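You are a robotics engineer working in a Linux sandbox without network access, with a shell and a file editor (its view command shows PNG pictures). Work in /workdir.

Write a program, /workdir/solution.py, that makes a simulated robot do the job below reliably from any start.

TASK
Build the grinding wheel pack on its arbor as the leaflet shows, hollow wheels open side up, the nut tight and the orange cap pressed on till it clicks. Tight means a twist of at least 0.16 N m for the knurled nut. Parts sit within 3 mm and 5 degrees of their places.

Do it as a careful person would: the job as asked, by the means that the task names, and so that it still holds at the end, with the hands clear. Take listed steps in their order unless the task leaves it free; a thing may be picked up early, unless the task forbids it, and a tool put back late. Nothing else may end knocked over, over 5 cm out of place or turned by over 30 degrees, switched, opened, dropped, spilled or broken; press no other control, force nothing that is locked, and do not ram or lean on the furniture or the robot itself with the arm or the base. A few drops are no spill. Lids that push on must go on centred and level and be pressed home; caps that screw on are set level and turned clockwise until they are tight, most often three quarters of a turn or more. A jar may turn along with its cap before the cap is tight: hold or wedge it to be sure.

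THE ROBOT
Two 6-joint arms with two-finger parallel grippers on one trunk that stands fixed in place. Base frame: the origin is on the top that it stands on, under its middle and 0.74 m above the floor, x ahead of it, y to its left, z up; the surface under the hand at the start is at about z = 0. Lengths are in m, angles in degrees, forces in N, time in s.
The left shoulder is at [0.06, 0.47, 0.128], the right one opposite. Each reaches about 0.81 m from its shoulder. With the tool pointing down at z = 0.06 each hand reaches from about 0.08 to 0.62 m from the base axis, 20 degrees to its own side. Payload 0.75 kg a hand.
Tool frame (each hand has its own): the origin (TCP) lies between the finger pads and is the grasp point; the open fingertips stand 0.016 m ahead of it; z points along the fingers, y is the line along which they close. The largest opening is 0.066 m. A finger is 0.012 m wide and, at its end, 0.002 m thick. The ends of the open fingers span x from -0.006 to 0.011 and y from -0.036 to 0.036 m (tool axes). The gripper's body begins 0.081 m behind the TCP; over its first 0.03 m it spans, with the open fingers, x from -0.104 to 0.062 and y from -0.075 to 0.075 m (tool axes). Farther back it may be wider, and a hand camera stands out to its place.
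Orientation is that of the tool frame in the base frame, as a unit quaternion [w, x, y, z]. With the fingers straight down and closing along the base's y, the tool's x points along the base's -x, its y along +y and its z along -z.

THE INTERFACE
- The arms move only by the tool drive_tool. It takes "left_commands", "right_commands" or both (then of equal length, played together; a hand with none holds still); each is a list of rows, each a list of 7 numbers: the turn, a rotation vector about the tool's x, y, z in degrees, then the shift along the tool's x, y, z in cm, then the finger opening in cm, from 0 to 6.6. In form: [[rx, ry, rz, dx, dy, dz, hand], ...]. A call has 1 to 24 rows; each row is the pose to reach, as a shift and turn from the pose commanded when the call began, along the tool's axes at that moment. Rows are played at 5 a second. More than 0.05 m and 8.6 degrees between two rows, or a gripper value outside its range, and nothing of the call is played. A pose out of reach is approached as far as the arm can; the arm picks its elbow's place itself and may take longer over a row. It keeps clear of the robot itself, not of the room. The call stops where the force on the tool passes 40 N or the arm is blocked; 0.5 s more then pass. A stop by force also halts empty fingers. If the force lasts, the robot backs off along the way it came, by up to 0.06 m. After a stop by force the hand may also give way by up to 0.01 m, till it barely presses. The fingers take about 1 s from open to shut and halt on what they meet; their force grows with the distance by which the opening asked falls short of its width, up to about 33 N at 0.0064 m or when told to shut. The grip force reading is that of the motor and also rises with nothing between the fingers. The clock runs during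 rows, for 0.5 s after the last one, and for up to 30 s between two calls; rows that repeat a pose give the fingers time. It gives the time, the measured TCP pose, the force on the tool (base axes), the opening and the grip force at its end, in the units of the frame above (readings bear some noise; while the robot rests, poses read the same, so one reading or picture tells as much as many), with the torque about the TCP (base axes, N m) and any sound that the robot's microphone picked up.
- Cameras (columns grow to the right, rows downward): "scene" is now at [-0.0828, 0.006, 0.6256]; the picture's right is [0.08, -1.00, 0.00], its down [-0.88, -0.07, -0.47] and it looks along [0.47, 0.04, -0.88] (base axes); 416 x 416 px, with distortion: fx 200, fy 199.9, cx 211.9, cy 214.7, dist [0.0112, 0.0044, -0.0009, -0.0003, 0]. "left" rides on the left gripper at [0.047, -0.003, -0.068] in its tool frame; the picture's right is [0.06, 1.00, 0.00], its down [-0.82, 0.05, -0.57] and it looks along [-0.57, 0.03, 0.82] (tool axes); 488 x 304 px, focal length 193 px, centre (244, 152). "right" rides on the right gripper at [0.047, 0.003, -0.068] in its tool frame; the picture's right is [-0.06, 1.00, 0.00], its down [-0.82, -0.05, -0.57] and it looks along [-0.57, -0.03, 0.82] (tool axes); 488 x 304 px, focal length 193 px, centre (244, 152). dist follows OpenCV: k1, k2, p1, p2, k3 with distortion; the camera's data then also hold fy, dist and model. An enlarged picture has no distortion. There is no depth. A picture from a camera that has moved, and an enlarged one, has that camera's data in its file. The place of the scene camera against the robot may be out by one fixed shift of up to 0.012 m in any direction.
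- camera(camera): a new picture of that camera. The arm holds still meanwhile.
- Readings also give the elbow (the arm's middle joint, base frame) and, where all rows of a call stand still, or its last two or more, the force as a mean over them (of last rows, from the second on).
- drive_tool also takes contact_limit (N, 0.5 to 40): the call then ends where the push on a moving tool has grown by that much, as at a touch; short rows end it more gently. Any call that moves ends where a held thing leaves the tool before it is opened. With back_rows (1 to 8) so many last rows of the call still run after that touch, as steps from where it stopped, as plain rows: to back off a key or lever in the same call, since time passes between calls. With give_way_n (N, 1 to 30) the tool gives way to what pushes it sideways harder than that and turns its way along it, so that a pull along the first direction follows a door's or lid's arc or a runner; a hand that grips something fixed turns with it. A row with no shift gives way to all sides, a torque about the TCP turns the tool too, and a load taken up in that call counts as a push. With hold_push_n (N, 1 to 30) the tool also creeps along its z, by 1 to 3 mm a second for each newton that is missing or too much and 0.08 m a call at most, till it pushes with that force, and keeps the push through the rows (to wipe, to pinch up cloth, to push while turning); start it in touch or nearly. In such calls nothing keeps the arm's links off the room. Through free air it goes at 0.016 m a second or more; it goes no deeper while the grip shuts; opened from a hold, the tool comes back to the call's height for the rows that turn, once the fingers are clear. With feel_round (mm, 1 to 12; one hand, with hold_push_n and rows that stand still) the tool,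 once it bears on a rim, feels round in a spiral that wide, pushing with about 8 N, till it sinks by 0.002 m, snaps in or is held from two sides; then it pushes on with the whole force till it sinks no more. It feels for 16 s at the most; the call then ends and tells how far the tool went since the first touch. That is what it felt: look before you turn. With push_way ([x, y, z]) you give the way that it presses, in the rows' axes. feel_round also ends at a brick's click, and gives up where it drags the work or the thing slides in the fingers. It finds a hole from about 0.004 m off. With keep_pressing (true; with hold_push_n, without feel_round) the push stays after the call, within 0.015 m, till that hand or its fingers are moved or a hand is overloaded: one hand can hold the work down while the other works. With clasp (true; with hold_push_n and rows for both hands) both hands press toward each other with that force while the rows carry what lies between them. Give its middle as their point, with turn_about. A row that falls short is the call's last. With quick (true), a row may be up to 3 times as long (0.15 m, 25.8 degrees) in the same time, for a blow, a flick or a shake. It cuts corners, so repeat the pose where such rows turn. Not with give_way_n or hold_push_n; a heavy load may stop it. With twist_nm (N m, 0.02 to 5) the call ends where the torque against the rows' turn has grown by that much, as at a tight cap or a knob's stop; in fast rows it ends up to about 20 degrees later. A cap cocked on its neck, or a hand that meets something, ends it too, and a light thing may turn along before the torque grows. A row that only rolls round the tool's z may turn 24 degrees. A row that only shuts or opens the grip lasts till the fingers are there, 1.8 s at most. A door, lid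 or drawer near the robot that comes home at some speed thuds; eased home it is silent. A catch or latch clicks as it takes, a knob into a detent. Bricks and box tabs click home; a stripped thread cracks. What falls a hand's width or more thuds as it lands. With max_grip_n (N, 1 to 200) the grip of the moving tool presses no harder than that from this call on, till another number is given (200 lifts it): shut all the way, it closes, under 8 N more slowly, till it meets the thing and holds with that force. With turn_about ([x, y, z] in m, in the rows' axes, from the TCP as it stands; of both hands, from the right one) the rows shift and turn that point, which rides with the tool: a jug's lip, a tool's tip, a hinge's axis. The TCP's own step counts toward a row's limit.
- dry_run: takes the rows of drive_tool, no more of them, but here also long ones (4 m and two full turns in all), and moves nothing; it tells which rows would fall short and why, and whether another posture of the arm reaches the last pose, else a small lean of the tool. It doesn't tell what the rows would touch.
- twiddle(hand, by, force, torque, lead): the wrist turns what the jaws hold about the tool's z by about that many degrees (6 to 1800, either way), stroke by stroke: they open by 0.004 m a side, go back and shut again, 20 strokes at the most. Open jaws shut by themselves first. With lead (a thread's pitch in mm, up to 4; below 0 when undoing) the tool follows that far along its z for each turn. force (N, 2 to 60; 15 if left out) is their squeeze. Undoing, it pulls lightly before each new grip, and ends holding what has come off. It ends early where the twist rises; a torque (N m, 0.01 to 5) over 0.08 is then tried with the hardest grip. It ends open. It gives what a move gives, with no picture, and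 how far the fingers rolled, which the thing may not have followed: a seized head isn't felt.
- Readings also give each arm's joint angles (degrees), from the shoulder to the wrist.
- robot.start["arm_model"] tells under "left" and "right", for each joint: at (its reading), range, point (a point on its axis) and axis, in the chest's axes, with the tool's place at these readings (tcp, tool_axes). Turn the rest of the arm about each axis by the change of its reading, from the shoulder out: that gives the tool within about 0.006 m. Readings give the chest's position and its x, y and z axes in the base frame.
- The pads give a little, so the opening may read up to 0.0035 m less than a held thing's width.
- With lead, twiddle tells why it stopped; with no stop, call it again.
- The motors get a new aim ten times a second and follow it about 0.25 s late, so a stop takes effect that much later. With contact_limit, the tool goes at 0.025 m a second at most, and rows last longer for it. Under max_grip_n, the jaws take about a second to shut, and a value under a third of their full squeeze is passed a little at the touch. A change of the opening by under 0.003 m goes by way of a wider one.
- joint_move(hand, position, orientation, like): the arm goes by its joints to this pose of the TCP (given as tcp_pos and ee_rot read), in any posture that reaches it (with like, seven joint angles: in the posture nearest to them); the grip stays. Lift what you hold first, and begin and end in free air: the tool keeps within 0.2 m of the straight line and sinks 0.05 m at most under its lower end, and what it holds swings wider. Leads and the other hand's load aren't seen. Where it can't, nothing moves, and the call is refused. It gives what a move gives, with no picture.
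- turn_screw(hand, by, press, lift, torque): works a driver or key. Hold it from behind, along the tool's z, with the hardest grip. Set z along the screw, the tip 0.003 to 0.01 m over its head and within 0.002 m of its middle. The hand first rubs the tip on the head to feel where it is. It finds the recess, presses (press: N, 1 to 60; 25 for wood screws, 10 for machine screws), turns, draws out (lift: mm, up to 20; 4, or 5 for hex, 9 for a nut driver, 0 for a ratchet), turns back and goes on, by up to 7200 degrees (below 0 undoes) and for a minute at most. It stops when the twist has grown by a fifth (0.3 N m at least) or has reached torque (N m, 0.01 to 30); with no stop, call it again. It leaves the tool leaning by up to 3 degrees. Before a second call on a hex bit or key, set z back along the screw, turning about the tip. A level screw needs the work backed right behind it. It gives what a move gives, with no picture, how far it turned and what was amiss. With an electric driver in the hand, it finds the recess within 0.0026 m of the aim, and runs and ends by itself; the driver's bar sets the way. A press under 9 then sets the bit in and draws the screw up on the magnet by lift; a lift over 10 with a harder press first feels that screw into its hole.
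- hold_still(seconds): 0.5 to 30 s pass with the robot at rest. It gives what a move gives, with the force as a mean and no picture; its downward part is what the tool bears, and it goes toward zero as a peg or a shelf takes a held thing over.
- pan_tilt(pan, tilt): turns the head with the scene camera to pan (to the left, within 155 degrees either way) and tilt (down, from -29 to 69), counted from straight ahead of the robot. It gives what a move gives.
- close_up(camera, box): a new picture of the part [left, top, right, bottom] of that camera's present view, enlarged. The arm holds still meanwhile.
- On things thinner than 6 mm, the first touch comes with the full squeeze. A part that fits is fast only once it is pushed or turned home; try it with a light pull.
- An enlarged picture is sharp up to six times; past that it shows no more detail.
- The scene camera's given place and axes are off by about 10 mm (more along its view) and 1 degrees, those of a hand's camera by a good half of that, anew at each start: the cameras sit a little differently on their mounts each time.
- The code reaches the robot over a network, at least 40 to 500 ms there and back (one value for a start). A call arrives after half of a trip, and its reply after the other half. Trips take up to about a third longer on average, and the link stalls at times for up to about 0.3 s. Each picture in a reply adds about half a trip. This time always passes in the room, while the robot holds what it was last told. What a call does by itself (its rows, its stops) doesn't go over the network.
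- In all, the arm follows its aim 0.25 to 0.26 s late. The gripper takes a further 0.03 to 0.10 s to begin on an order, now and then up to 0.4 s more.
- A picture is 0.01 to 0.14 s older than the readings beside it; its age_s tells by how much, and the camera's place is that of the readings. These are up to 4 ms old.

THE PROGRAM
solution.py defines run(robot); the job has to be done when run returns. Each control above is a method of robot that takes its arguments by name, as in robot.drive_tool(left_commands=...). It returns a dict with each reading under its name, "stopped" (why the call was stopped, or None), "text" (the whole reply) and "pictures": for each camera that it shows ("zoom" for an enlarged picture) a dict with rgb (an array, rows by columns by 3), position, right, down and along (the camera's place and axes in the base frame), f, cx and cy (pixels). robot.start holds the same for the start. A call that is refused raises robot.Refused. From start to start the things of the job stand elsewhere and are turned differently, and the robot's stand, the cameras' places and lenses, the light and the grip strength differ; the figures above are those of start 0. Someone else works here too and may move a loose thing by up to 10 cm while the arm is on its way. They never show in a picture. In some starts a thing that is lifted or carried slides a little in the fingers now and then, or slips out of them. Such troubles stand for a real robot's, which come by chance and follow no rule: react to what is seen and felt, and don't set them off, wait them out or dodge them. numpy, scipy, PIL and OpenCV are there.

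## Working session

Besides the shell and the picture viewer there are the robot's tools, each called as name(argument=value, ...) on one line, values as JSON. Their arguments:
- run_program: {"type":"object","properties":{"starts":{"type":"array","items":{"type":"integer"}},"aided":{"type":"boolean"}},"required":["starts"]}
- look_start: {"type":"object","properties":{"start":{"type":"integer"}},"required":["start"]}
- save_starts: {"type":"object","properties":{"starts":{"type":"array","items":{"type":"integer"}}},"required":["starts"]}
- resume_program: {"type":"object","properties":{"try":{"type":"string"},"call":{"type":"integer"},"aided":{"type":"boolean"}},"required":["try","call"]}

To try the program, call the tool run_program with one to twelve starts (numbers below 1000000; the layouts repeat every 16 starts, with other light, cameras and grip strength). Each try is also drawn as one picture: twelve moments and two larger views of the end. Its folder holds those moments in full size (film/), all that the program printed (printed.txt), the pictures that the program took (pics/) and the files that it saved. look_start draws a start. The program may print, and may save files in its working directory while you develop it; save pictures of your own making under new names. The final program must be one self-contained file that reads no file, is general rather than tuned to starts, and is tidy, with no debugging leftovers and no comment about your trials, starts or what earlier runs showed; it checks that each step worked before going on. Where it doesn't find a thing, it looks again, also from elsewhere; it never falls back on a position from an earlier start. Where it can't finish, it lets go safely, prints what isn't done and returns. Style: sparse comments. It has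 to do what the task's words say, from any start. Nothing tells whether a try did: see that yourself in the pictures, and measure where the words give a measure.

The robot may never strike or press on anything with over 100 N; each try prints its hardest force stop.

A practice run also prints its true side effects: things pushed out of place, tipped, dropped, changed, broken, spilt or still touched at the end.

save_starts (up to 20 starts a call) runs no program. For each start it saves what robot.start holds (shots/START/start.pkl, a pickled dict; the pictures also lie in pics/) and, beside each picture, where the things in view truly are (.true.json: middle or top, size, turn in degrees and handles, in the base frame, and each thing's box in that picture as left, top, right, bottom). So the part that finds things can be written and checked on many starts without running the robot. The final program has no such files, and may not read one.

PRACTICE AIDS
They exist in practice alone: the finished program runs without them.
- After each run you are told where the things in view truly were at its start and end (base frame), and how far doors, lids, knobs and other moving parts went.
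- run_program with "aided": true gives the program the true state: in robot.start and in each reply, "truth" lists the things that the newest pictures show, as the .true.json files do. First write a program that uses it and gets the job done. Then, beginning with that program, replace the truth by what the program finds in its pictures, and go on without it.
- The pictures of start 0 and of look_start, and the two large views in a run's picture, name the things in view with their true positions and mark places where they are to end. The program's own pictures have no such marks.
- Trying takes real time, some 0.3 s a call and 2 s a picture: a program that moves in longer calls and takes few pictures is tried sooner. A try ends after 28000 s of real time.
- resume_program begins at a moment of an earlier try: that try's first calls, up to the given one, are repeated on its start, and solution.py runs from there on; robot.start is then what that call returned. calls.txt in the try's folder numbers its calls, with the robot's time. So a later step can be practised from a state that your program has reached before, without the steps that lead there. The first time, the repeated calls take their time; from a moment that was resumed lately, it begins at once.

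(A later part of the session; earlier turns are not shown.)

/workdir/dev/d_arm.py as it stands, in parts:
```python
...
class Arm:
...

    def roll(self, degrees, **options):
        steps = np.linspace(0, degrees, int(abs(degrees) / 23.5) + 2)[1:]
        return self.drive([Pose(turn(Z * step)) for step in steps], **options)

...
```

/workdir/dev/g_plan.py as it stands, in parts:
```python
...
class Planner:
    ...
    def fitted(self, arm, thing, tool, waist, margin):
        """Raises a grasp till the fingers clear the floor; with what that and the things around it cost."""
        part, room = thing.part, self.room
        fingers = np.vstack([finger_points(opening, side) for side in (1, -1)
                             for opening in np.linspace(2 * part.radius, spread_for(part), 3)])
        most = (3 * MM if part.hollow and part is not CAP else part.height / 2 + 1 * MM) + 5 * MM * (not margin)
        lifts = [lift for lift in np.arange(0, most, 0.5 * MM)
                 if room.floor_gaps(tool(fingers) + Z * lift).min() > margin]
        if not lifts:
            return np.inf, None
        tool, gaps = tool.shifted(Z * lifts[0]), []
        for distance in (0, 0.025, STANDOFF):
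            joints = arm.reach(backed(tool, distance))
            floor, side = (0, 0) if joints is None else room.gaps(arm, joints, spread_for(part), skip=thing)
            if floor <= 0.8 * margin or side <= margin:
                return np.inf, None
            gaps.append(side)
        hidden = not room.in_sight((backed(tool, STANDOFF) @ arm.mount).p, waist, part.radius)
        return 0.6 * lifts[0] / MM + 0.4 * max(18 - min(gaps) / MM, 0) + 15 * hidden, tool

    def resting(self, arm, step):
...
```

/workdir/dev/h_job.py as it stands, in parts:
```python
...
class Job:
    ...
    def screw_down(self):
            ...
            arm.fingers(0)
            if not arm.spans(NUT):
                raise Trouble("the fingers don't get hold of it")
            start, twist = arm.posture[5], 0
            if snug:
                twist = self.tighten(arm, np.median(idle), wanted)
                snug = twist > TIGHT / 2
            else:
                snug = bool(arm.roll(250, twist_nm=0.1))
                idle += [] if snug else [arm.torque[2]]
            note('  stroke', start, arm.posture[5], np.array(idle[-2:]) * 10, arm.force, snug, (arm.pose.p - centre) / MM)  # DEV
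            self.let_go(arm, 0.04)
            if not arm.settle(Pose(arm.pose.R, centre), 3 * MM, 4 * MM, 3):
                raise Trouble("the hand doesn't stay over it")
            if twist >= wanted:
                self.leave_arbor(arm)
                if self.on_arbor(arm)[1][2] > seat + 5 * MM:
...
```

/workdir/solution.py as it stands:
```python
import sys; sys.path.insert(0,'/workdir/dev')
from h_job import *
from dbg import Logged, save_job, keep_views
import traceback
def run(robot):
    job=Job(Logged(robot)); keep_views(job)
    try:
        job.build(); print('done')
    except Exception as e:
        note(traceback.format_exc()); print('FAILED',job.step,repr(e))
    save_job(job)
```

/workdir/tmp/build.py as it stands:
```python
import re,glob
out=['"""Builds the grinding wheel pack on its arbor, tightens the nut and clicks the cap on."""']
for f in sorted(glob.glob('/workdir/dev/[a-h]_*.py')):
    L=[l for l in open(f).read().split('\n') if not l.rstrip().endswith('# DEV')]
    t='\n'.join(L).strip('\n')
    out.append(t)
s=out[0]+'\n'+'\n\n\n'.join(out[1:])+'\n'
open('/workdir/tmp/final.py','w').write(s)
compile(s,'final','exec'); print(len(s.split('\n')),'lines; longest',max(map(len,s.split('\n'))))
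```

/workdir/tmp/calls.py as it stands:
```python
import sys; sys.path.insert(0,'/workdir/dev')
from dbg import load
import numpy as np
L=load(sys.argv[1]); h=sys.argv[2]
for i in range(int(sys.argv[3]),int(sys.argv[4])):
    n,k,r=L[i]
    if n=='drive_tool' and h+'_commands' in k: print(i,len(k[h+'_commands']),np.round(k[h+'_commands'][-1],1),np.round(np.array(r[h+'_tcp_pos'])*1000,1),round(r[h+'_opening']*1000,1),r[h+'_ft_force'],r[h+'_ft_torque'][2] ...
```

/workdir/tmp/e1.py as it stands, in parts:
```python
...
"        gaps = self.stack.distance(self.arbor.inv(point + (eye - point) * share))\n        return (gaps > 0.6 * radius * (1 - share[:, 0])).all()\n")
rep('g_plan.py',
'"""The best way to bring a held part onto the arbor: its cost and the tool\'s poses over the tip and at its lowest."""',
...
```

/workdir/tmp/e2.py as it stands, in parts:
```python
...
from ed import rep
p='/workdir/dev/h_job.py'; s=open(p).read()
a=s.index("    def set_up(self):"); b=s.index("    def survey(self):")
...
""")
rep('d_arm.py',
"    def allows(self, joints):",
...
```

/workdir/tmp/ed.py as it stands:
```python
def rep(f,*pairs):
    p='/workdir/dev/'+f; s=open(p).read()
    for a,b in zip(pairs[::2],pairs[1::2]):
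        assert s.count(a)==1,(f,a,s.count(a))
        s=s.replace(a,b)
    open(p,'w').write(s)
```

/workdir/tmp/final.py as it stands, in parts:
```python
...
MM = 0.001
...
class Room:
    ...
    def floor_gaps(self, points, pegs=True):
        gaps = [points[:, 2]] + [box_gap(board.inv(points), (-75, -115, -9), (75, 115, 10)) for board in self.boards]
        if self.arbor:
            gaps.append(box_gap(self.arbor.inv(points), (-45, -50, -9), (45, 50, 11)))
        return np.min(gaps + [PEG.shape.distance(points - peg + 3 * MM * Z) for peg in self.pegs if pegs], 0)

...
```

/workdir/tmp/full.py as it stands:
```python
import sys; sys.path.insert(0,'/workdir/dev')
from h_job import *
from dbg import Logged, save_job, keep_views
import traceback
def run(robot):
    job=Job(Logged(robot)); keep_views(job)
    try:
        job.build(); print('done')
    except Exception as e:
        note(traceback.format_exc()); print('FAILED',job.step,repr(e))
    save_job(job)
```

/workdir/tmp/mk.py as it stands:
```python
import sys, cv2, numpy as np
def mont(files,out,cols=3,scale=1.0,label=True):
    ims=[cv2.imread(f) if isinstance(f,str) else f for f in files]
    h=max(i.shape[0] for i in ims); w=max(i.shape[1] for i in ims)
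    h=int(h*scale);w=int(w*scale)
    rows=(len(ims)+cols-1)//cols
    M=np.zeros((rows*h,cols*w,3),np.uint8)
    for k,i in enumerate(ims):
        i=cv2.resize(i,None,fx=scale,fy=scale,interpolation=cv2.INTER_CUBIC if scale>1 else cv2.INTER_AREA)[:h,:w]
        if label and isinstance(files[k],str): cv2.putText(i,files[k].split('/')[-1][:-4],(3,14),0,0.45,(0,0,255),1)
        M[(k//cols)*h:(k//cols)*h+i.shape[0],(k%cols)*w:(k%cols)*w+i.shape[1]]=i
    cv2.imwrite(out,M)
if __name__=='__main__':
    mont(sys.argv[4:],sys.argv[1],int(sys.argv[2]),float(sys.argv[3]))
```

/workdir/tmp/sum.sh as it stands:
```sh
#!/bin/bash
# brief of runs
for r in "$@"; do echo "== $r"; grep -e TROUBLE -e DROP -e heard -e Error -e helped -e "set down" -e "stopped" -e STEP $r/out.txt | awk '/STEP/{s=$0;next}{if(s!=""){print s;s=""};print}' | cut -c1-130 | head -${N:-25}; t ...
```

run_program(starts=[43,44,45,46,47,49])

```text
start 43: the program ran to its end; ended at 603 s after 406 calls; force stops 0; side effects: none; picture: runs/030_start43/film.png
truly, at the start (base frame, m): back flange middle [0.171, -0.151, 0.023], turned -97.0 degrees; flat grinding wheel middle [0.207, 0.103, 0.023], turned -95.0 degrees; short spacer middle [0.3, 0.255, 0.023], turned -95.0 degrees; pointed grinding wheel middle [0.293, 0.176, 0.023], turned -95.0 degrees; long spacer middle [0.104, 0.185, 0.01], turned -106.0 degrees; dish grinding wheel middle [0.211, 0.349, 0.007], turned 131.0 degrees; short spacer middle [0.24, -0.241, 0.023], turned -97.0 degrees; cup grinding wheel middle [0.318, -0.164, 0.01], turned 141.0 degrees; clamp collar middle [0.214, 0.182, 0.023], turned -95.0 degrees; knurled nut middle [0.143, -0.008, 0.01], turned -176.0 degrees; thread cap middle [0.327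, 0.003, 0.008], turned 122.0 degrees; peg board middle [0.254, 0.179, 0.012], turned -95.0 degrees; wheel pack leaflet middle [0.522, -0.066, 0.133], turned -97.0 degrees; peg board middle [0.2, -0.236, 0.012], turned -97.0 degrees
truly, at the end (base frame, m): flat grinding wheel middle [0.217, -0.01, 0.058], turned -40.0 degrees; short spacer middle [0.217, -0.01, 0.068], turned -26.0 degrees; pointed grinding wheel middle [0.217, -0.01, 0.078], turned -113.0 degrees; dish grinding wheel middle [0.217, -0.01, 0.109], turned -45.0 degrees; short spacer middle [0.217, -0.01, 0.115], turned -7.0 degrees; cup grinding wheel middle [0.217, -0.01, 0.13], turned 165.0 degrees; clamp collar middle [0.217, -0.01, 0.133], turned 151.0 degrees; knurled nut middle [0.217, -0.01, 0.148], turned -17.0 degrees; thread cap middle [0.217, -0.01, 0.169], turned 146.0 degrees; peg board middle [0.2, -0.236, 0.012], turned -97.0 degrees; shipping label middle [0.375, 0.755, 0.075], turned -90.0 degrees; peg board middle [0.253, 0.179, 0.012], turned -95.0 degrees; label feeder middle [0.401, 0.755, 0.038], turned -90.0 degrees; work shorts middle [0.089, -0.752, 0.032], its own corners (two of the hem, then the upper outer ends) [[0.045, -0.744, 0.001], [0.055, -0.857, 0.001], [0.164, -0.866, 0.006], [0.185, -0.745, 0.002]], the middle of its top edge [0.122, -0.827, 0.001], 19% lying open
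done

start 44: the program ran to its end; ended at 670 s after 437 calls; force stops 0; side effects: none; picture: runs/030_start44/film.png
truly, at the start (base frame, m): back flange middle [0.161, -0.179, 0.023], turned -76.0 degrees; flat grinding wheel middle [0.273, 0.1, 0.023], turned -100.0 degrees; short spacer middle [0.38, 0.244, 0.023], turned -100.0 degrees; pointed grinding wheel middle [0.366, 0.165, 0.023], turned -100.0 degrees; long spacer middle [0.196, -0.034, 0.01], turned -126.0 degrees; dish grinding wheel middle [0.28, 0.333, 0.007], turned -20.0 degrees; short spacer middle [0.257, -0.237, 0.023], turned -76.0 degrees; cup grinding wheel middle [0.295, -0.335, 0.02], turned -12.0 degrees; clamp collar middle [0.287, 0.179, 0.023], turned -100.0 degrees; knurled nut middle [0.375, -0.089, 0.01], turned 76.0 degrees; thread cap middle [0.37, -0.148, 0.008], turned -10.0 degrees; peg board middle [0.327, 0.172, 0.012], turned -100.0 degrees; peg board middle [0.219, -0.247, 0.012], turned -76.0 degrees; wheel pack leaflet middle [0.577, -0.05, 0.133], turned -101.0 degrees
truly, at the end (base frame, m): flat grinding wheel middle [0.267, -0.01, 0.058], turned -109.0 degrees; short spacer middle [0.267, -0.01, 0.115], turned -12.0 degrees; pointed grinding wheel middle [0.267, -0.01, 0.078], turned -136.0 degrees; long spacer middle [0.267, -0.01, 0.093], turned -84.0 degrees; dish grinding wheel middle [0.267, -0.01, 0.109], turned -54.0 degrees; short spacer middle [0.267, -0.01, 0.068], turned 21.0 degrees; cup grinding wheel middle [0.267, -0.01, 0.13], turned 79.0 degrees; clamp collar middle [0.267, -0.01, 0.133], turned 143.0 degrees; knurled nut middle [0.267, -0.01, 0.148], turned 129.0 degrees; thread cap middle [0.267, -0.01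, 0.169], turned -108.0 degrees; peg board middle [0.218, -0.247, 0.012], turned -76.0 degrees; shipping label middle [0.425, 0.755, 0.075], turned -90.0 degrees; peg board middle [0.326, 0.172, 0.012], turned -100.0 degrees; work shorts middle [0.14, -0.752, 0.032], its own corners (two of the hem, then the upper outer ends) [[0.095, -0.744, 0.001], [0.106, -0.857, 0.001], [0.215, -0.866, 0.006], [0.235, -0.745, 0.002]], the middle of its top edge [0.172, -0.827, 0.001], 19% lying open; label feeder middle [0.451, 0.755, 0.038], turned -90.0 degrees
done

start 45: the program ran to its end; ended at 819 s after 412 calls; force stops 0; side effects: none; picture: runs/030_start45/film.png
truly, at the start (base frame, m): back flange middle [0.204, -0.168, 0.023], turned -76.0 degrees; flat grinding wheel middle [0.226, 0.089, 0.023], turned -67.0 degrees; short spacer middle [0.238, 0.268, 0.023], turned -67.0 degrees; pointed grinding wheel middle [0.269, 0.194, 0.023], turned -67.0 degrees; long spacer middle [0.322, -0.109, 0.015], turned -128.0 degrees; dish grinding wheel middle [0.149, 0.277, 0.015], turned 90.0 degrees; short spacer middle [0.301, -0.227, 0.023], turned -76.0 degrees; cup grinding wheel middle [0.173, -0.313, 0.01], turned 136.0 degrees; clamp collar middle [0.195, 0.163, 0.023], turned -67.0 degrees; knurled nut middle [0.297, -0.047, 0.02], turned 107.0 degrees; thread cap middle [0.4, -0.225, 0.008], turned -39.0 degrees; peg board middle [0.262, -0.236, 0.012], turned -76.0 degrees; peg board middle [0.232, 0.179, 0.012], turned -67.0 degrees; wheel pack leaflet middle [0.591, -0.09, 0.133], turned -100.0 degrees
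truly, at the end (base frame, m): flat grinding wheel middle [0.267, -0.01, 0.058], turned -120.0 degrees; short spacer middle [0.267, -0.01, 0.068], turned 23.0 degrees; pointed grinding wheel middle [0.267, -0.01, 0.078], turned -154.0 degrees; long spacer middle [0.267, -0.01, 0.093], turned -77.0 degrees; dish grinding wheel middle [0.267, -0.01, 0.109], turned -26.0 degrees; short spacer middle [0.267, -0.01, 0.115], turned -162.0 degrees; cup grinding wheel middle [0.267, -0.01, 0.13], turned -8.0 degrees; clamp collar middle [0.267, -0.01, 0.133], turned -23.0 degrees; knurled nut middle [0.267, -0.01, 0.148], turned 45.0 degrees; thread cap middle [0.267, -0.01, 0.169], turned -139.0 degrees; peg board middle [0.262, -0.236, 0.012], turned -76.0 degrees; peg board middle [0.232, 0.179, 0.012], turned -67.0 degrees; shipping label middle [0.425, 0.755, 0.075], turned -90.0 degrees; work shorts middle [0.14, -0.752, 0.032], its own corners (two of the hem, then the upper outer ends) [[0.095, -0.744, 0.001], [0.106, -0.857, 0.001], [0.215, -0.866, 0.006], [0.235, -0.745, 0.002]], the middle of its top edge [0.172, -0.827, 0.001], 19% lying open; label feeder middle [0.451, 0.755, 0.038], turned -90.0 degrees
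done

start 46: the program ran to its end; ended at 658 s after 412 calls; force stops 0; side effects: none; picture: runs/030_start46/film.png
truly, at the start (base frame, m): back flange middle [0.151, -0.134, 0.023], turned -107.0 degrees; flat grinding wheel middle [0.083, 0.098, 0.023], turned -94.0 degrees; short spacer middle [0.174, 0.252, 0.023], turned -94.0 degrees; pointed grinding wheel middle [0.168, 0.172, 0.023], turned -94.0 degrees; long spacer middle [0.062, 0.338, 0.01], turned 30.0 degrees; dish grinding wheel middle [0.174, 0.031, 0.014], turned 116.0 degrees; short spacer middle [0.204, -0.234, 0.023], turned -107.0 degrees; cup grinding wheel middle [0.236, -0.055, 0.01], turned -7.0 degrees; clamp collar middle [0.088, 0.178, 0.023], turned -94.0 degrees; knurled nut middle [0.106, -0.333, 0.016], turned 88.0 degrees; thread cap middle [0.025, -0.184, 0.008], turned -104.0 degrees; peg board middle [0.128, 0.175, 0.012], turned -94.0 degrees; wheel pack leaflet middle [0.444, -0.047, 0.133], turned -89.0 degrees; peg board middle [0.166, -0.223, 0.012], turned -107.0 degrees
truly, at the end (base frame, m): flat grinding wheel middle [0.117, -0.01, 0.058], turned 3.0 degrees; pointed grinding wheel middle [0.117, -0.01, 0.078], turned -108.0 degrees; dish grinding wheel middle [0.117, -0.01, 0.109], turned 34.0 degrees; cup grinding wheel middle [0.117, -0.01, 0.13], turned 0.0 degrees; clamp collar middle [0.117, -0.01, 0.133], turned -65.0 degrees; knurled nut middle [0.117, -0.01, 0.148], turned 12.0 degrees; thread cap middle [0.117, -0.01, 0.169], turned -117.0 degrees; shipping label middle [0.275, 0.755, 0.075], turned -90.0 degrees; peg board middle [0.165, -0.223, 0.012], turned -107.0 degrees; label feeder middle [0.301, 0.755,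 0.038], turned -90.0 degrees; peg board middle [0.128, 0.175, 0.012], turned -94.0 degrees
done

start 47: the program ran to its end; ended at 734 s after 470 calls; force stops 0; side effects: none; picture: runs/030_start47/film.png
truly, at the start (base frame, m): back flange middle [0.171, -0.114, 0.023], turned -104.0 degrees; flat grinding wheel middle [0.175, 0.126, 0.023], turned -76.0 degrees; short spacer middle [0.213, 0.301, 0.023], turned -76.0 degrees; pointed grinding wheel middle [0.233, 0.223, 0.023], turned -76.0 degrees; long spacer middle [0.375, -0.098, 0.01], turned 90.0 degrees; dish grinding wheel middle [0.086, 0.25, 0.012], turned 105.0 degrees; short spacer middle [0.229, -0.212, 0.023], turned -104.0 degrees; cup grinding wheel middle [0.052, -0.315, 0.01], turned -101.0 degrees; clamp collar middle [0.155, 0.204, 0.023], turned -76.0 degrees; knurled nut middle [0.258, -0.269, 0.017], turned 68.0 degrees; thread cap middle [0.349, -0.037, 0.008], turned 121.0 degrees; wheel pack leaflet middle [0.515, 0.111, 0.133], turned -89.0 degrees; peg board middle [0.194, 0.214, 0.012], turned -76.0 degrees; peg board middle [0.19, -0.202, 0.012], turned -104.0 degrees
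truly, at the end (base frame, m): flat grinding wheel middle [0.267, -0.01, 0.058], turned -57.0 degrees; short spacer middle [0.267, -0.01, 0.115], turned -28.0 degrees; pointed grinding wheel middle [0.267, -0.01, 0.078], turned -100.0 degrees; long spacer middle [0.267, -0.01, 0.093], turned 106.0 degrees; dish grinding wheel middle [0.267, -0.01, 0.109], turned -153.0 degrees; short spacer middle [0.267, -0.01, 0.068], turned -10.0 degrees; cup grinding wheel middle [0.267, -0.01, 0.13], turned 91.0 degrees; clamp collar middle [0.267, -0.01, 0.133], turned 142.0 degrees; knurled nut middle [0.267, -0.01, 0.148], turned 146.0 degrees; thread cap middle [0.267, -0.01, 0.169], turned 42.0 degrees; peg board middle [0.194, 0.214, 0.012], turned -76.0 degrees; peg board middle [0.19, -0.202, 0.012], turned -104.0 degrees; shipping label middle [0.425, 0.755, 0.075], turned -90.0 degrees; work shorts middle [0.139, -0.752, 0.032], its own corners (two of the hem, then the upper outer ends) [[0.095, -0.744, 0.001], [0.105, -0.857, 0.001], [0.214, -0.866, 0.006], [0.235, -0.745, 0.002]], the middle of its top edge [0.172, -0.827, 0.001], 19% lying open; label feeder middle [0.451, 0.755, 0.038], turned -90.0 degrees; wheel pack leaflet middle [0.515, 0.111, 0.133], turned -89.0 degrees
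done

start 49: the program ran to its end; ended at 770 s after 465 calls; force stops 0; side effects: none; picture: runs/030_start49/film.png
truly, at the start (base frame, m): back flange middle [0.17, -0.161, 0.023], turned -93.0 degrees; flat grinding wheel middle [0.166, 0.153, 0.023], turned -98.0 degrees; short spacer middle [0.266, 0.301, 0.023], turned -98.0 degrees; pointed grinding wheel middle [0.256, 0.221, 0.023], turned -98.0 degrees; long spacer middle [0.103, 0.0, 0.01], turned -140.0 degrees; dish grinding wheel middle [0.203, 0.364, 0.012], turned 51.0 degrees; short spacer middle [0.245, -0.246, 0.023], turned -93.0 degrees; cup grinding wheel middle [0.293, -0.068, 0.01], turned -162.0 degrees; clamp collar middle [0.177, 0.232, 0.023], turned -98.0 degrees; knurled nut middle [0.05, -0.142, 0.01], turned 34.0 degrees; thread cap middle [0.237, -0.294, 0.018], turned -137.0 degrees; peg board middle [0.205, -0.243, 0.012], turned -93.0 degrees; wheel pack leaflet middle [0.472, 0.046, 0.133], turned -96.0 degrees; shipping label middle [0.325, 0.755, 0.075], turned -90.0 degrees; label feeder middle [0.351, 0.755, 0.038], turned -90.0 degrees; peg board middle [0.216, 0.227, 0.012], turned -98.0 degrees
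truly, at the end (base frame, m): flat grinding wheel middle [0.167, -0.01, 0.058], turned -66.0 degrees; short spacer middle [0.167, -0.01, 0.068], turned 148.0 degrees; pointed grinding wheel middle [0.167, -0.01, 0.078], turned -122.0 degrees; dish grinding wheel middle [0.167, -0.01, 0.109], turned -111.0 degrees; cup grinding wheel middle [0.167, -0.01, 0.13], turned -141.0 degrees; clamp collar middle [0.167, -0.01, 0.133], turned 118.0 degrees; knurled nut middle [0.167, -0.01, 0.148], turned -82.0 degrees; thread cap middle [0.167, -0.01, 0.169], turned -30.0 degrees; peg board middle [0.205, -0.243, 0.012], turned -93.0 degrees; peg board middle [0.216, 0.227, 0.012], turned -98.0 degrees; shipping label middle [0.325, 0.755, 0.075], turned -90.0 degrees; label feeder middle [0.351, 0.755, 0.038], turned -90.0 degrees
done
```

```bash
cd /workdir; N=14 tmp/sum.sh runs/030_* | cut -c1-150; python3 tmp/build.py; diff <(cat solution.py) tmp/full.py && echo "solution.py is still the dev driver"
```

```text
== runs/030_start43
[381 564s] STEP 10 orange cap
[401 595s]    heard snap
[406 602s] saved
== runs/030_start44
[269 442s] STEP 9 knurled nut
[274 454s] TROUBLE it has gone from its place
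[407 628s] STEP 10 orange cap
[432 662s]    heard snap
[437 670s] saved
== runs/030_start45
[387 773s] STEP 10 orange cap
[407 810s]    heard snap
[412 819s] saved
== runs/030_start46
[385 616s] STEP 10 orange cap
[407 650s]    heard snap
[412 658s] saved
== runs/030_start47
[266 442s] STEP 9 knurled nut
[372 597s] TROUBLE the hand doesn't stay over it
[401 632s] STEP 10 orange cap
[420 660s]   set down [ 365.4 -270.6   12.1] 97.81 [-0.4  0.1  1.5]
[442 695s]   set down [ 365.4 -269.9   12. ] 14.95 [1.5 1.2 3.1]
[465 726s]    heard snap
[470 734s] saved
== runs/030_start49
[131 210s] STEP 4 long spacer
[149 272s] TROUBLE the fingers don't get round it
[177 346s] TROUBLE it has gone from its place
[441 730s] STEP 10 orange cap
[460 762s]    heard snap
[465 770s] saved
1702 lines; longest 120
solution.py is still the dev driver
```

View /workdir/runs/030_start46/film.png

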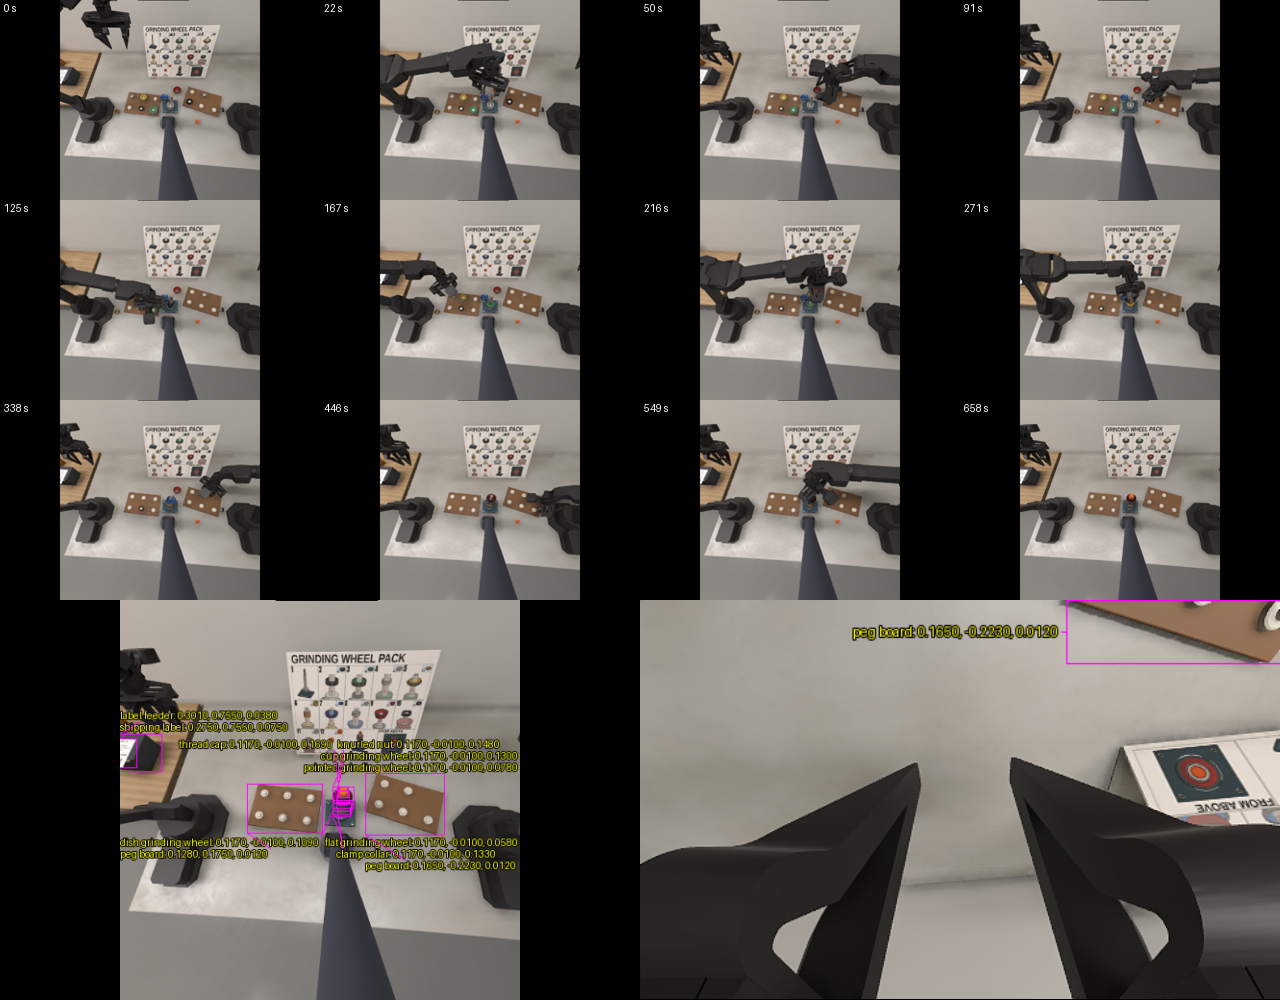

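```bash
cd /workdir; awk -F'[[ ]' '$2>=345 && $2<=401' runs/030_start47/out.txt | cut -c1-150 | grep -v "on arbor" | tail -42; echo; awk -F'[[ ]' '$2>=131 && $2<=182' runs/030_start49/out.txt | cut -c1-170 | head -50
```

```text
[347 562s]    settle [0.5 0.2 0.8] [0.7 0.  0.1] [ 4.2 10.   1.4]
[350 568s]   stroke -145.94 103.49 [1. 1.] [1.5 4.4 0. ] False [-2.8 -0.9 -0.8]
[354 573s]    settle [-0.5 -0.9 -2.3] [0.4 0.2 0.1] [-1.7 -3.8 -0.9]
[355 574s]    settle [0.9 0.8 2. ] [-0.3 -0.1  0.2] [ -3.5 -10.6  -3.4]
[356 575s]    settle [0.2 1.1 0.6] [ 0.3 -0.1  0.1] [5.  9.7 2.7]
[359 581s]   stroke -145.23 104.03 [0.7 1.3] [-0.3  0.1 -0.9] False [-3.  -0.2 -0.1]
[363 586s]    settle [ 1.2 -1.   2.5] [ 0.6 -0.   0.5] [3.9 8.3 1.6]
[364 587s]    settle [ 0.7 -0.8 -3.5] [-0.6  0.1 -0.1] [-3.1 -9.9 -2.5]
[365 588s]    settle [0.3 2.1 1.7] [ 0.7 -0.2 -0.1] [ 2.7  4.6 -0.5]
[368 593s]   stroke -145.07 92.09 [1.3 0.8] [-4.   0.8  0.9] True [-20.1   6.8   1.7]
[370 595s]    settle [-3.4  0.3 -3.6] [-0.5  0.5  0.7] [-5.7 -7.   3. ]
[371 596s]    settle [ 3.3 -2.4 -6.5] [-1.   0.3 -0.4] [-2.5 -2.7 -3.2]
[372 597s]    settle [ 4.  -0.7 -1.2] [ 0.1 -0.3 -0.4] [ 1.5  0.5 -3.6]
[372 597s] TROUBLE the hand doesn't stay over it
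[380 612s]    settle [-1.  -1.3 -1. ] [0.  0.1 0.1] [ 5.5 10.3  1.5]
[381 613s]    settle [-0.3 -0.7  0.1] [-0.2  0.1  0. ] [-4.1 -9.3 -2.8]
[384 617s]   stroke -145.37 -83.63 [1.] [2.8 4.4 2. ] True [ 18.4 -11.7   0.7]
[386 620s]    settle [-1.3 -2.4  1.9] [-0.  -0.1  0.4] [-4.3 -9.7 -2.7]
[389 622s]    settle [ 1.8 -2.3  0. ] [ 0.4 -0.2  0.1] [ 3.7 11.6  2.6]
[390 623s]    settle [-0.6 -1.5 -0.1] [-0.   0.3  0.1] [ -3.9 -10.2  -2.6]
[391 624s]    settle [ 0.9  0.6 -1. ] [-0.4 -0.1  0.3] [-3.2 -9.8 -2.6]
[394 626s]    twist -141.45 1.6 0.9 28.3
[395 627s]    twist -137.82 3.3 0.9 28.1
[396 628s]    twist -133.99 3.8 0.9 27.7
[396 628s]   stroke -145.25 -133.99 [1.  0.8] [ 1.4 -3.3 -0.5] True [ 4.1  0.2 -1. ]
[398 630s]    settle [-2.7  1.3  0.3] [ 0.5 -0.  -0.5] [ 4.4 10.3  2.9]
[399 631s]    settle [-0.6 -1.4 -0.5] [-0.3  0.4 -0.6] [-3.6 -9.3 -3.2]
[401 632s] STEP 10 orange cap
[401 632s]   grasp right lean 37.05 142.5 [ 46.   29.3  97.1  48.4  40.4 -88.7]

[131 210s]   on arbor 0.42 [-0.2  0.7 -0.3] 0.08 at seat 0.42
[131 210s] STEP 4 long spacer
[131 210s]   grasp right lean 8.4 7.5 [88.1 28.4 89.8 -8.6 58.  58.9]
[135 230s]   inspect long spacer 0.68 0.78 alike 0.68 0.78
[135 230s]     rival 0.09 [ 2.7 -1.4 -7.4]
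[135 230s]     rested [101.   -0.1  10. ] 0.78 0.53
[135 230s]   grasp right lean 7.74 7.5 [ 87.4  32.7  81.1  -6.3  71.2 137. ]
[137 242s]   inspect long spacer 0.64 0.52 alike 0.64 0.52
[137 242s]     rival 0.06 [ 0.8  0.3 -3.5]
[137 242s]     rested [101.    1.    9.8] 0.52 0.49
[137 242s]   grasp right lean 7.78 7.5 [  87.8   26.7   91.9   -7.    56.5 -131. ]
[142 266s]   track 0.61 0.72 [ 0.9 -0.9 -2.3] 0.2
[143 267s]    settle [1.  1.2 1.1] [ 0.2  0.3 -0.2] [-0.4  0.2  2.7]
[144 268s]    settle [ 0.7 -0.4 -1.2] [ 0.  -0.   0.2] [0.4 1.  2.1]
[146 269s]   track 0.58 0.7 [ 0.7 -0.   0.1] 0.16
[147 270s]    settle [-1.2  0.5  3.2] [ 0.3 -0.1 -0.1] [-4.5  0.8  9.7]
[148 271s]    settle [-1.3  0.5  3. ] [ 0.3 -0.1 -0.1] [-3.8 -1.9 12. ]
[149 272s]    settle [-3.3 -1.2 -5.1] [-0.7  0.5  0.5] [-2.1  0.5  1.4]
[149 272s]   at grip [-3.3 -1.2 -5.1] [-2.1  0.5  1.4]
[149 272s] TROUBLE the fingers don't get round it
[155 287s] leaflet [375.6  56.6  -0.9] 0.85 boards [array([211.2, 226.2,   0. ]), array([ 200.4, -239.5,    0. ])] 11
[167 287s]   found cup wheel 0.72 [289.3 -65.8  12.9] 0.13
[167 287s]   found long spacer 0.66 [99.5  1.8 14.3] 1.32
[167 287s]   found clamp collar 0.62 [177.4 236.1  15.5] 0.69
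[167 287s]   found orange cap 0.62 [ 236.3 -293.3   16.4] 2.13
[167 287s]   found short spacer 0.6 [ 247.4 -246.7   15.5] 1.39
[167 287s]   found knurled nut 0.57 [  48.6 -137.6   14.9] 12.29
[167 287s]   found dish wheel 0.56 [199.9 364.1  13.2] 12.93
[167 287s]   grasp right lean 8.67 7.5 [88.2 28.2 90.1 -8.8 57.6 59.2]
[170 311s]   inspect long spacer 0.66 0.75 alike 0.66 0.76
[170 311s]     rival 0.09 [ 2.5 -1.2 -7.6]
[170 311s]     rested [100.8   0.    9.9] 0.76 0.52
[170 311s]   grasp right lean 7.91 7.5 [ 88.5  32.5  81.8  -7.6  69.4 -56.6]
[173 328s]   inspect long spacer 0.68 0.28 alike 0.67 0.12
[173 328s]     rival 0.04 [ 0.7  0.5 -4.3]
[173 328s]     rested [101.8   0.2   9.6] 0.12 0.52
[173 328s]   grasp right lean 14.92 15.0 [ 90.   25.4  94.9 -15.6  52.3  65. ]
[177 346s]   track 0.0 0.07 [ -3.3 -10.6   0.2] 0.02
[177 346s] TROUBLE it has gone from its place
[182 354s] leaflet [375.6  56.6  -0.9] 0.85 boards [array([211.2, 226.1,   0. ]), array([ 200.4, -239.6,    0. ])] 11
```

```bash
cd /workdir; awk -F'[[ ]' '$2>=182 && $2<=212' runs/030_start49/out.txt | grep -e "long spacer" -e grasp -e track -e "at grip" -e shut | cut -c1-150; python3 tmp/mk.py tmp/m.png 3 0.5 runs/030_start49/dbg/0137_far.jpg runs/030_start49/dbg/0142_near.jpg runs/030_start49/dbg/0146_near.jpg runs/030_start49/dbg/0170_far.jpg runs/030_start49/dbg/0173_far.jpg runs/030_start49/dbg/0177_near.jpg; python3 tmp/calls.py runs/030_start49 right 143 151 | cut -c1-200
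```

```text
[194 354s]   found long spacer 0.7 [70.  63.3 14.7] 2.42
[194 354s]   grasp right lean 2.42 0.0 [89.5 44.4 60.5 -1.8 76.8 13.7]
[197 370s]   inspect long spacer 0.64 0.48 alike 0.64 0.48
[197 370s]   grasp right lean 0.48 0.0 [88.7 42.7 64.7 -0.2 72.3 14.4]
[199 372s]   track 0.65 0.73 [ 0.6  0.6 -3.5] 0.08
[202 375s]   track 0.63 0.74 [ 0.3 -0.1  0.2] 0.07
[204 377s]   at grip [-0.3 -0.3  0.3] [-0.2 10.1 -2. ]
[205 378s]   shut 28.6 [3.2 0.1 9.5]
143 1 [-0.3 -0.7 -0.3 -0.3  0.5  1.   4.4] [97.6 -6.2 48.6] 44.0 [-0.4, 0.2, 2.7] -0.03 -127.5  
144 1 [-0.4  0.3 -0.6 -0.4 -0.2  0.1  4.4] [97.4 -7.9 46.3] 44.0 [0.4, 1.0, 2.1] -0.01 -127.5  
145 4 [-0.1 -0.   0.8  0.3  0.2  2.1  4.4] [98.9 -5.4 27.5] 44.0 [-1.2, 0.6, 4.7] -0.03 -126.9  
147 1 [-0.  -0.1 -0.3  0.2  0.2  0.4  4.4] [98.8 -5.1 27. ] 44.0 [-4.5, 0.8, 9.7] -0.35 -126.8  
148 1 [-0.1 -0.4 -0.1 -0.   0.1  0.3  4.4] [98.7 -5.1 26.8] 44.0 [-3.8, -1.9, 12.0] -0.34 -126.8  
149 1 [-0.2 -0.3 -0.1  0.   0.1  0.3  4.4] [96.7 -6.8 18.8] 43.7 [-2.1, 0.5, 1.4] -0.07 -127.9  
150 2 [0.  0.  0.  0.  0.  0.  4.9] [96.7 -6.  17.4] 48.3 [-3.5, -1.0, 4.4] -0.05 -128.0  
```

View /workdir/tmp/m.png

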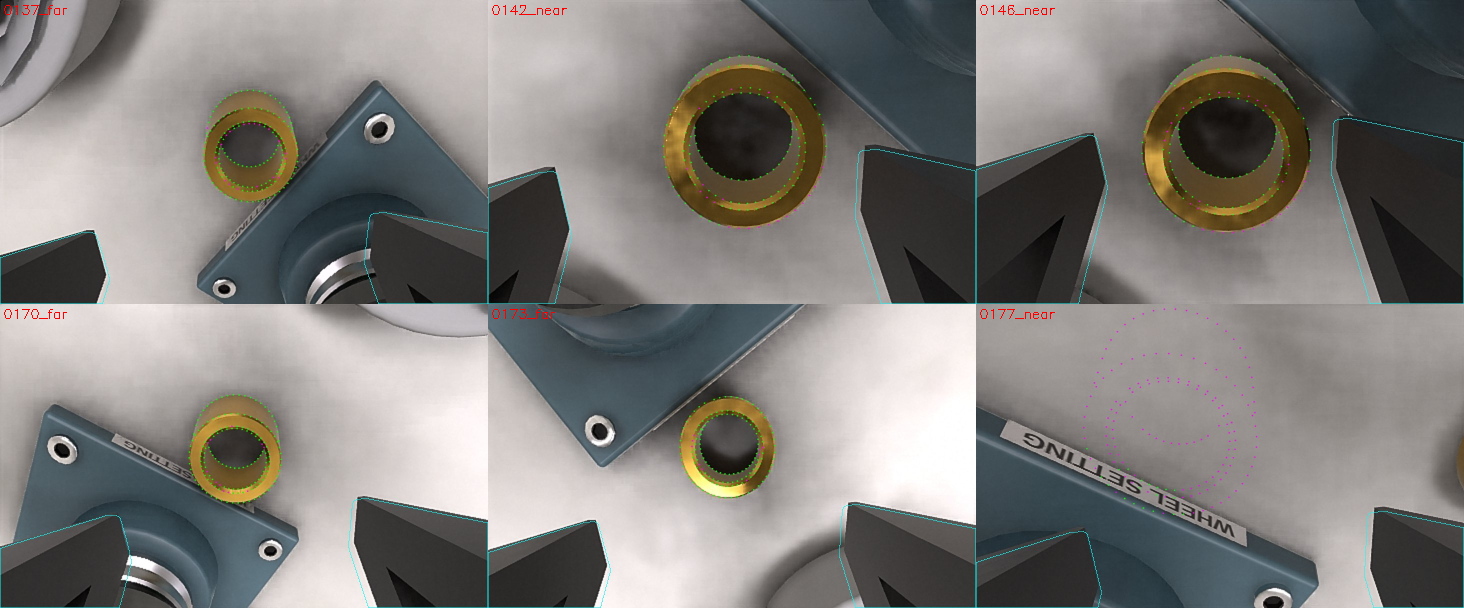

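```bash
cd /workdir; cat > tmp/e3.py <<'E'
import sys; sys.path.insert(0,'/workdir/tmp')
from ed import rep
rep('g_plan.py',
"        return 0.6 * lifts[0] / MM + 0.4 * max(18 - min(gaps) / MM, 0) + 15 * hidden, tool\n",
"        cramped = max(margin + 4 * MM - room.floor_gaps(tool(fingers) + 4 * MM * Z, False).min(), 0)\n"
"        return (0.6 * lifts[0] + cramped) / MM + 0.4 * max(18 - min(gaps) / MM, 0) + 15 * hidden, tool\n")
rep('d_arm.py',
"    def roll(self, degrees, **options):\n        steps = np.linspace(0, degrees, int(abs(degrees) / 23.5) + 2)[1:]\n",
"    def roll(self, degrees, pace=23.5, **options):\n        steps = np.linspace(0, degrees, int(abs(degrees) / pace) + 2)[1:]\n")
rep('h_job.py',"arm.roll(250, twist_nm=0.1)","arm.roll(250, 11, twist_nm=0.1)")
E
python3 tmp/e3.py; python3 tmp/build.py
```

```text
1703 lines; longest 120
```

run_program(starts=[65,50,51,62,79])

```text
start 65: the program ran to its end; ended at 802 s after 408 calls; force stops 0; side effects: none; picture: runs/031_start65/film.png
truly, at the start (base frame, m): back flange middle [0.17, -0.161, 0.023], turned -93.0 degrees; flat grinding wheel middle [0.166, 0.153, 0.023], turned -98.0 degrees; short spacer middle [0.266, 0.301, 0.023], turned -98.0 degrees; pointed grinding wheel middle [0.256, 0.221, 0.023], turned -98.0 degrees; long spacer middle [0.103, 0.0, 0.01], turned -140.0 degrees; dish grinding wheel middle [0.203, 0.364, 0.012], turned 51.0 degrees; short spacer middle [0.245, -0.246, 0.023], turned -93.0 degrees; cup grinding wheel middle [0.293, -0.068, 0.01], turned -162.0 degrees; clamp collar middle [0.177, 0.232, 0.023], turned -98.0 degrees; knurled nut middle [0.05, -0.142, 0.01], turned 34.0 degrees; thread cap middle [0.237, -0.294, 0.018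], turned -137.0 degrees; wheel pack leaflet middle [0.472, 0.046, 0.133], turned -96.0 degrees; peg board middle [0.216, 0.227, 0.012], turned -98.0 degrees; peg board middle [0.205, -0.243, 0.012], turned -93.0 degrees
truly, at the end (base frame, m): flat grinding wheel middle [0.167, -0.01, 0.058], turned -111.0 degrees; short spacer middle [0.167, -0.01, 0.068], turned 167.0 degrees; pointed grinding wheel middle [0.167, -0.01, 0.078], turned -113.0 degrees; dish grinding wheel middle [0.167, -0.01, 0.109], turned -125.0 degrees; short spacer middle [0.167, -0.01, 0.115], turned -59.0 degrees; cup grinding wheel middle [0.167, -0.01, 0.13], turned -146.0 degrees; clamp collar middle [0.167, -0.01, 0.133], turned -62.0 degrees; knurled nut middle [0.167, -0.01, 0.148], turned 24.0 degrees; thread cap middle [0.167, -0.01, 0.169], turned -61.0 degrees; peg board middle [0.205, -0.243, 0.012], turned -93.0 degrees; peg board middle [0.216, 0.227, 0.012], turned -98.0 degrees; shipping label middle [0.325, 0.755, 0.075], turned -90.0 degrees; label feeder middle [0.351, 0.755, 0.038], turned -90.0 degrees
done

start 50: the program ran to its end; ended at 709 s after 420 calls; force stops 0; side effects: none; picture: runs/031_start50/film.png
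truly, at the start (base frame, m): back flange middle [0.071, -0.119, 0.023], turned -105.0 degrees; flat grinding wheel middle [0.104, 0.141, 0.023], turned -111.0 degrees; short spacer middle [0.237, 0.261, 0.023], turned -111.0 degrees; pointed grinding wheel middle [0.208, 0.187, 0.023], turned -111.0 degrees; long spacer middle [0.176, 0.312, 0.023], turned -57.0 degrees; dish grinding wheel middle [-0.006, 0.257, 0.007], turned 54.0 degrees; short spacer middle [0.128, -0.217, 0.023], turned -105.0 degrees; cup grinding wheel middle [0.26, -0.236, 0.01], turned -51.0 degrees; clamp collar middle [0.133, 0.216, 0.023], turned -111.0 degrees; knurled nut middle [0.174, -0.158, 0.02], turned 111.0 degrees; thread cap middle [0.062, -0.28, 0.018], turned 15.0 degrees; wheel pack leaflet middle [0.442, 0.013, 0.133], turned -85.0 degrees; peg board middle [0.171, 0.201, 0.012], turned -111.0 degrees; peg board middle [0.09, -0.207, 0.012], turned -105.0 degrees
truly, at the end (base frame, m): flat grinding wheel middle [0.117, -0.01, 0.058], turned -80.0 degrees; short spacer middle [0.117, -0.01, 0.068], turned -67.0 degrees; pointed grinding wheel middle [0.117, -0.01, 0.078], turned -50.0 degrees; dish grinding wheel middle [0.117, -0.01, 0.109], turned 80.0 degrees; cup grinding wheel middle [0.117, -0.01, 0.13], turned -20.0 degrees; clamp collar middle [0.117, -0.01, 0.133], turned -66.0 degrees; knurled nut middle [0.117, -0.01, 0.148], turned -159.0 degrees; thread cap middle [0.117, -0.01, 0.169], turned -57.0 degrees; shipping label middle [0.275, 0.755, 0.075], turned -90.0 degrees; label feeder middle [0.301, 0.755, 0.038], turned -90.0 degrees; peg board middle [0.17, 0.202, 0.012], turned -111.0 degrees; peg board middle [0.09, -0.207, 0.012], turned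 -105.0 degrees; work shorts middle [-0.011, -0.752, 0.032], its own corners (two of the hem, then the upper outer ends) [[-0.055, -0.744, 0.001], [-0.045, -0.857, 0.001], [0.064, -0.866, 0.006], [0.085, -0.745, 0.002]], the middle of its top edge [0.022, -0.827, 0.001], 19% lying open
done

start 51: the program ran to its end; ended at 679 s after 443 calls; force stops 0; side effects: none; picture: runs/031_start51/film.png
truly, at the start (base frame, m): back flange middle [0.102, -0.147, 0.023], turned -90.0 degrees; flat grinding wheel middle [0.087, 0.105, 0.023], turned -90.0 degrees; short spacer middle [0.167, 0.265, 0.023], turned -90.0 degrees; pointed grinding wheel middle [0.167, 0.185, 0.023], turned -90.0 degrees; long spacer middle [0.234, 0.262, 0.01], turned -75.0 degrees; dish grinding wheel middle [-0.012, 0.198, 0.007], turned 107.0 degrees; short spacer middle [0.181, -0.228, 0.023], turned -90.0 degrees; cup grinding wheel middle [-0.003, -0.205, 0.01], turned -8.0 degrees; clamp collar middle [0.087, 0.185, 0.023], turned -90.0 degrees; knurled nut middle [0.258, -0.129, 0.01], turned -8.0 degrees; thread cap middle [0.161, -0.336, 0.018], turned -21.0 degrees; wheel pack leaflet middle [0.425, -0.127, 0.133], turned -95.0 degrees; peg board middle [0.127, 0.185, 0.012], turned -90.0 degrees; peg board middle [0.141, -0.228, 0.012], turned -90.0 degrees
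truly, at the end (base frame, m): flat grinding wheel middle [0.117, -0.01, 0.058], turned -153.0 degrees; pointed grinding wheel middle [0.117, -0.01, 0.078], turned -72.0 degrees; long spacer middle [0.117, -0.01, 0.093], turned -110.0 degrees; dish grinding wheel middle [0.117, -0.01, 0.109], turned 117.0 degrees; cup grinding wheel middle [0.117, -0.01, 0.13], turned 39.0 degrees; clamp collar middle [0.117, -0.01, 0.133], turned -52.0 degrees; knurled nut middle [0.117, -0.01, 0.148], turned 29.0 degrees; thread cap middle [0.117, -0.01, 0.169], turned 12.0 degrees; peg board middle [0.141, -0.228, 0.012], turned -90.0 degrees; label feeder middle [0.301, 0.755, 0.038], turned -90.0 degrees; peg board middle [0.127, 0.185, 0.012], turned -90.0 degrees; wheel pack leaflet middle [0.425, -0.127, 0.133], turned -95.0 degrees; work shorts middle [-0.01, -0.752, 0.032], its own corners (two of the hem, then the upper outer ends) [[-0.055, -0.744, 0.001], [-0.044, -0.857, 0.001], [0.065, -0.866, 0.006], [0.085, -0.745, 0.002]], the middle of its top edge [0.022, -0.827, 0.001], 19% lying open
done

start 62: the program ran to its end; ended at 736 s after 396 calls; force stops 0; side effects: none; picture: runs/031_start62/film.png
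truly, at the start (base frame, m): back flange middle [0.151, -0.134, 0.023], turned -107.0 degrees; flat grinding wheel middle [0.083, 0.098, 0.023], turned -94.0 degrees; short spacer middle [0.174, 0.252, 0.023], turned -94.0 degrees; pointed grinding wheel middle [0.168, 0.172, 0.023], turned -94.0 degrees; long spacer middle [0.062, 0.338, 0.01], turned 30.0 degrees; dish grinding wheel middle [0.174, 0.031, 0.014], turned 116.0 degrees; short spacer middle [0.204, -0.234, 0.023], turned -107.0 degrees; cup grinding wheel middle [0.236, -0.055, 0.01], turned -7.0 degrees; clamp collar middle [0.088, 0.178, 0.023], turned -94.0 degrees; knurled nut middle [0.106, -0.333, 0.016], turned 88.0 degrees; thread cap middle [0.025, -0.184, 0.008], turned -104.0 degrees; peg board middle [0.128, 0.175, 0.012], turned -94.0 degrees; wheel pack leaflet middle [0.444, -0.047, 0.133], turned -89.0 degrees; peg board middle [0.166, -0.223, 0.012], turned -107.0 degrees
truly, at the end (base frame, m): flat grinding wheel middle [0.117, -0.01, 0.058], turned -73.0 degrees; pointed grinding wheel middle [0.117, -0.01, 0.078], turned -114.0 degrees; dish grinding wheel middle [0.117, -0.01, 0.109], turned 34.0 degrees; cup grinding wheel middle [0.117, -0.01, 0.13], turned 12.0 degrees; clamp collar middle [0.117, -0.01, 0.133], turned -66.0 degrees; knurled nut middle [0.117, -0.01, 0.148], turned 14.0 degrees; thread cap middle [0.117, -0.01, 0.169], turned -126.0 degrees; shipping label middle [0.275, 0.755, 0.075], turned -90.0 degrees; peg board middle [0.165, -0.223, 0.012], turned -107.0 degrees; label feeder middle [0.301, 0.755, 0.038], turned -90.0 degrees; peg board middle [0.128, 0.175, 0.012], turned -94.0 degrees; work shorts middle [-0.011, -0.752, 0.032], its own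 corners (two of the hem, then the upper outer ends) [[-0.055, -0.744, 0.001], [-0.045, -0.857, 0.001], [0.064, -0.866, 0.006], [0.085, -0.745, 0.002]], the middle of its top edge [0.022, -0.827, 0.001], 19% lying open
done

start 79: the program ran to its end; ended at 844 s after 470 calls; force stops 0; side effects: none; picture: runs/031_start79/film.png
truly, at the start (base frame, m): back flange middle [0.171, -0.114, 0.023], turned -104.0 degrees; flat grinding wheel middle [0.175, 0.126, 0.023], turned -76.0 degrees; short spacer middle [0.213, 0.301, 0.023], turned -76.0 degrees; pointed grinding wheel middle [0.233, 0.223, 0.023], turned -76.0 degrees; long spacer middle [0.375, -0.098, 0.01], turned 90.0 degrees; dish grinding wheel middle [0.086, 0.25, 0.012], turned 105.0 degrees; short spacer middle [0.229, -0.212, 0.023], turned -104.0 degrees; cup grinding wheel middle [0.052, -0.315, 0.01], turned -101.0 degrees; clamp collar middle [0.155, 0.204, 0.023], turned -76.0 degrees; knurled nut middle [0.259, -0.269, 0.017], turned 68.0 degrees; thread cap middle [0.35, -0.036, 0.008], turned 121.0 degrees; peg board middle [0.194, 0.214, 0.012], turned -76.0 degrees; peg board middle [0.19, -0.202, 0.012], turned -104.0 degrees; wheel pack leaflet middle [0.515, 0.111, 0.133], turned -89.0 degrees
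truly, at the end (base frame, m): flat grinding wheel middle [0.267, -0.01, 0.058], turned -77.0 degrees; short spacer middle [0.267, -0.01, 0.115], turned 6.0 degrees; pointed grinding wheel middle [0.267, -0.01, 0.078], turned -171.0 degrees; long spacer middle [0.267, -0.01, 0.093], turned 106.0 degrees; dish grinding wheel middle [0.267, -0.01, 0.109], turned -150.0 degrees; cup grinding wheel middle [0.267, -0.01, 0.13], turned 94.0 degrees; clamp collar middle [0.267, -0.01, 0.133], turned -39.0 degrees; knurled nut middle [0.267, -0.01, 0.148], turned 156.0 degrees; thread cap middle [0.267, -0.01, 0.169], turned 83.0 degrees; peg board middle [0.194, 0.214, 0.012], turned -76.0 degrees; peg board middle [0.19, -0.202, 0.012], turned -104.0 degrees; shipping label middle [0.425, 0.755, 0.075], turned -90.0 degrees; work shorts middle [0.14, -0.752, 0.032], its own corners (two of the hem, then the upper outer ends) [[0.095, -0.744, 0.001], [0.106, -0.857, 0.001], [0.215, -0.866, 0.006], [0.235, -0.745, 0.002]], the middle of its top edge [0.172, -0.827, 0.001], 19% lying open; label feeder middle [0.451, 0.755, 0.038], turned -90.0 degrees; wheel pack leaflet middle [0.515, 0.111, 0.133], turned -89.0 degrees
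done
```

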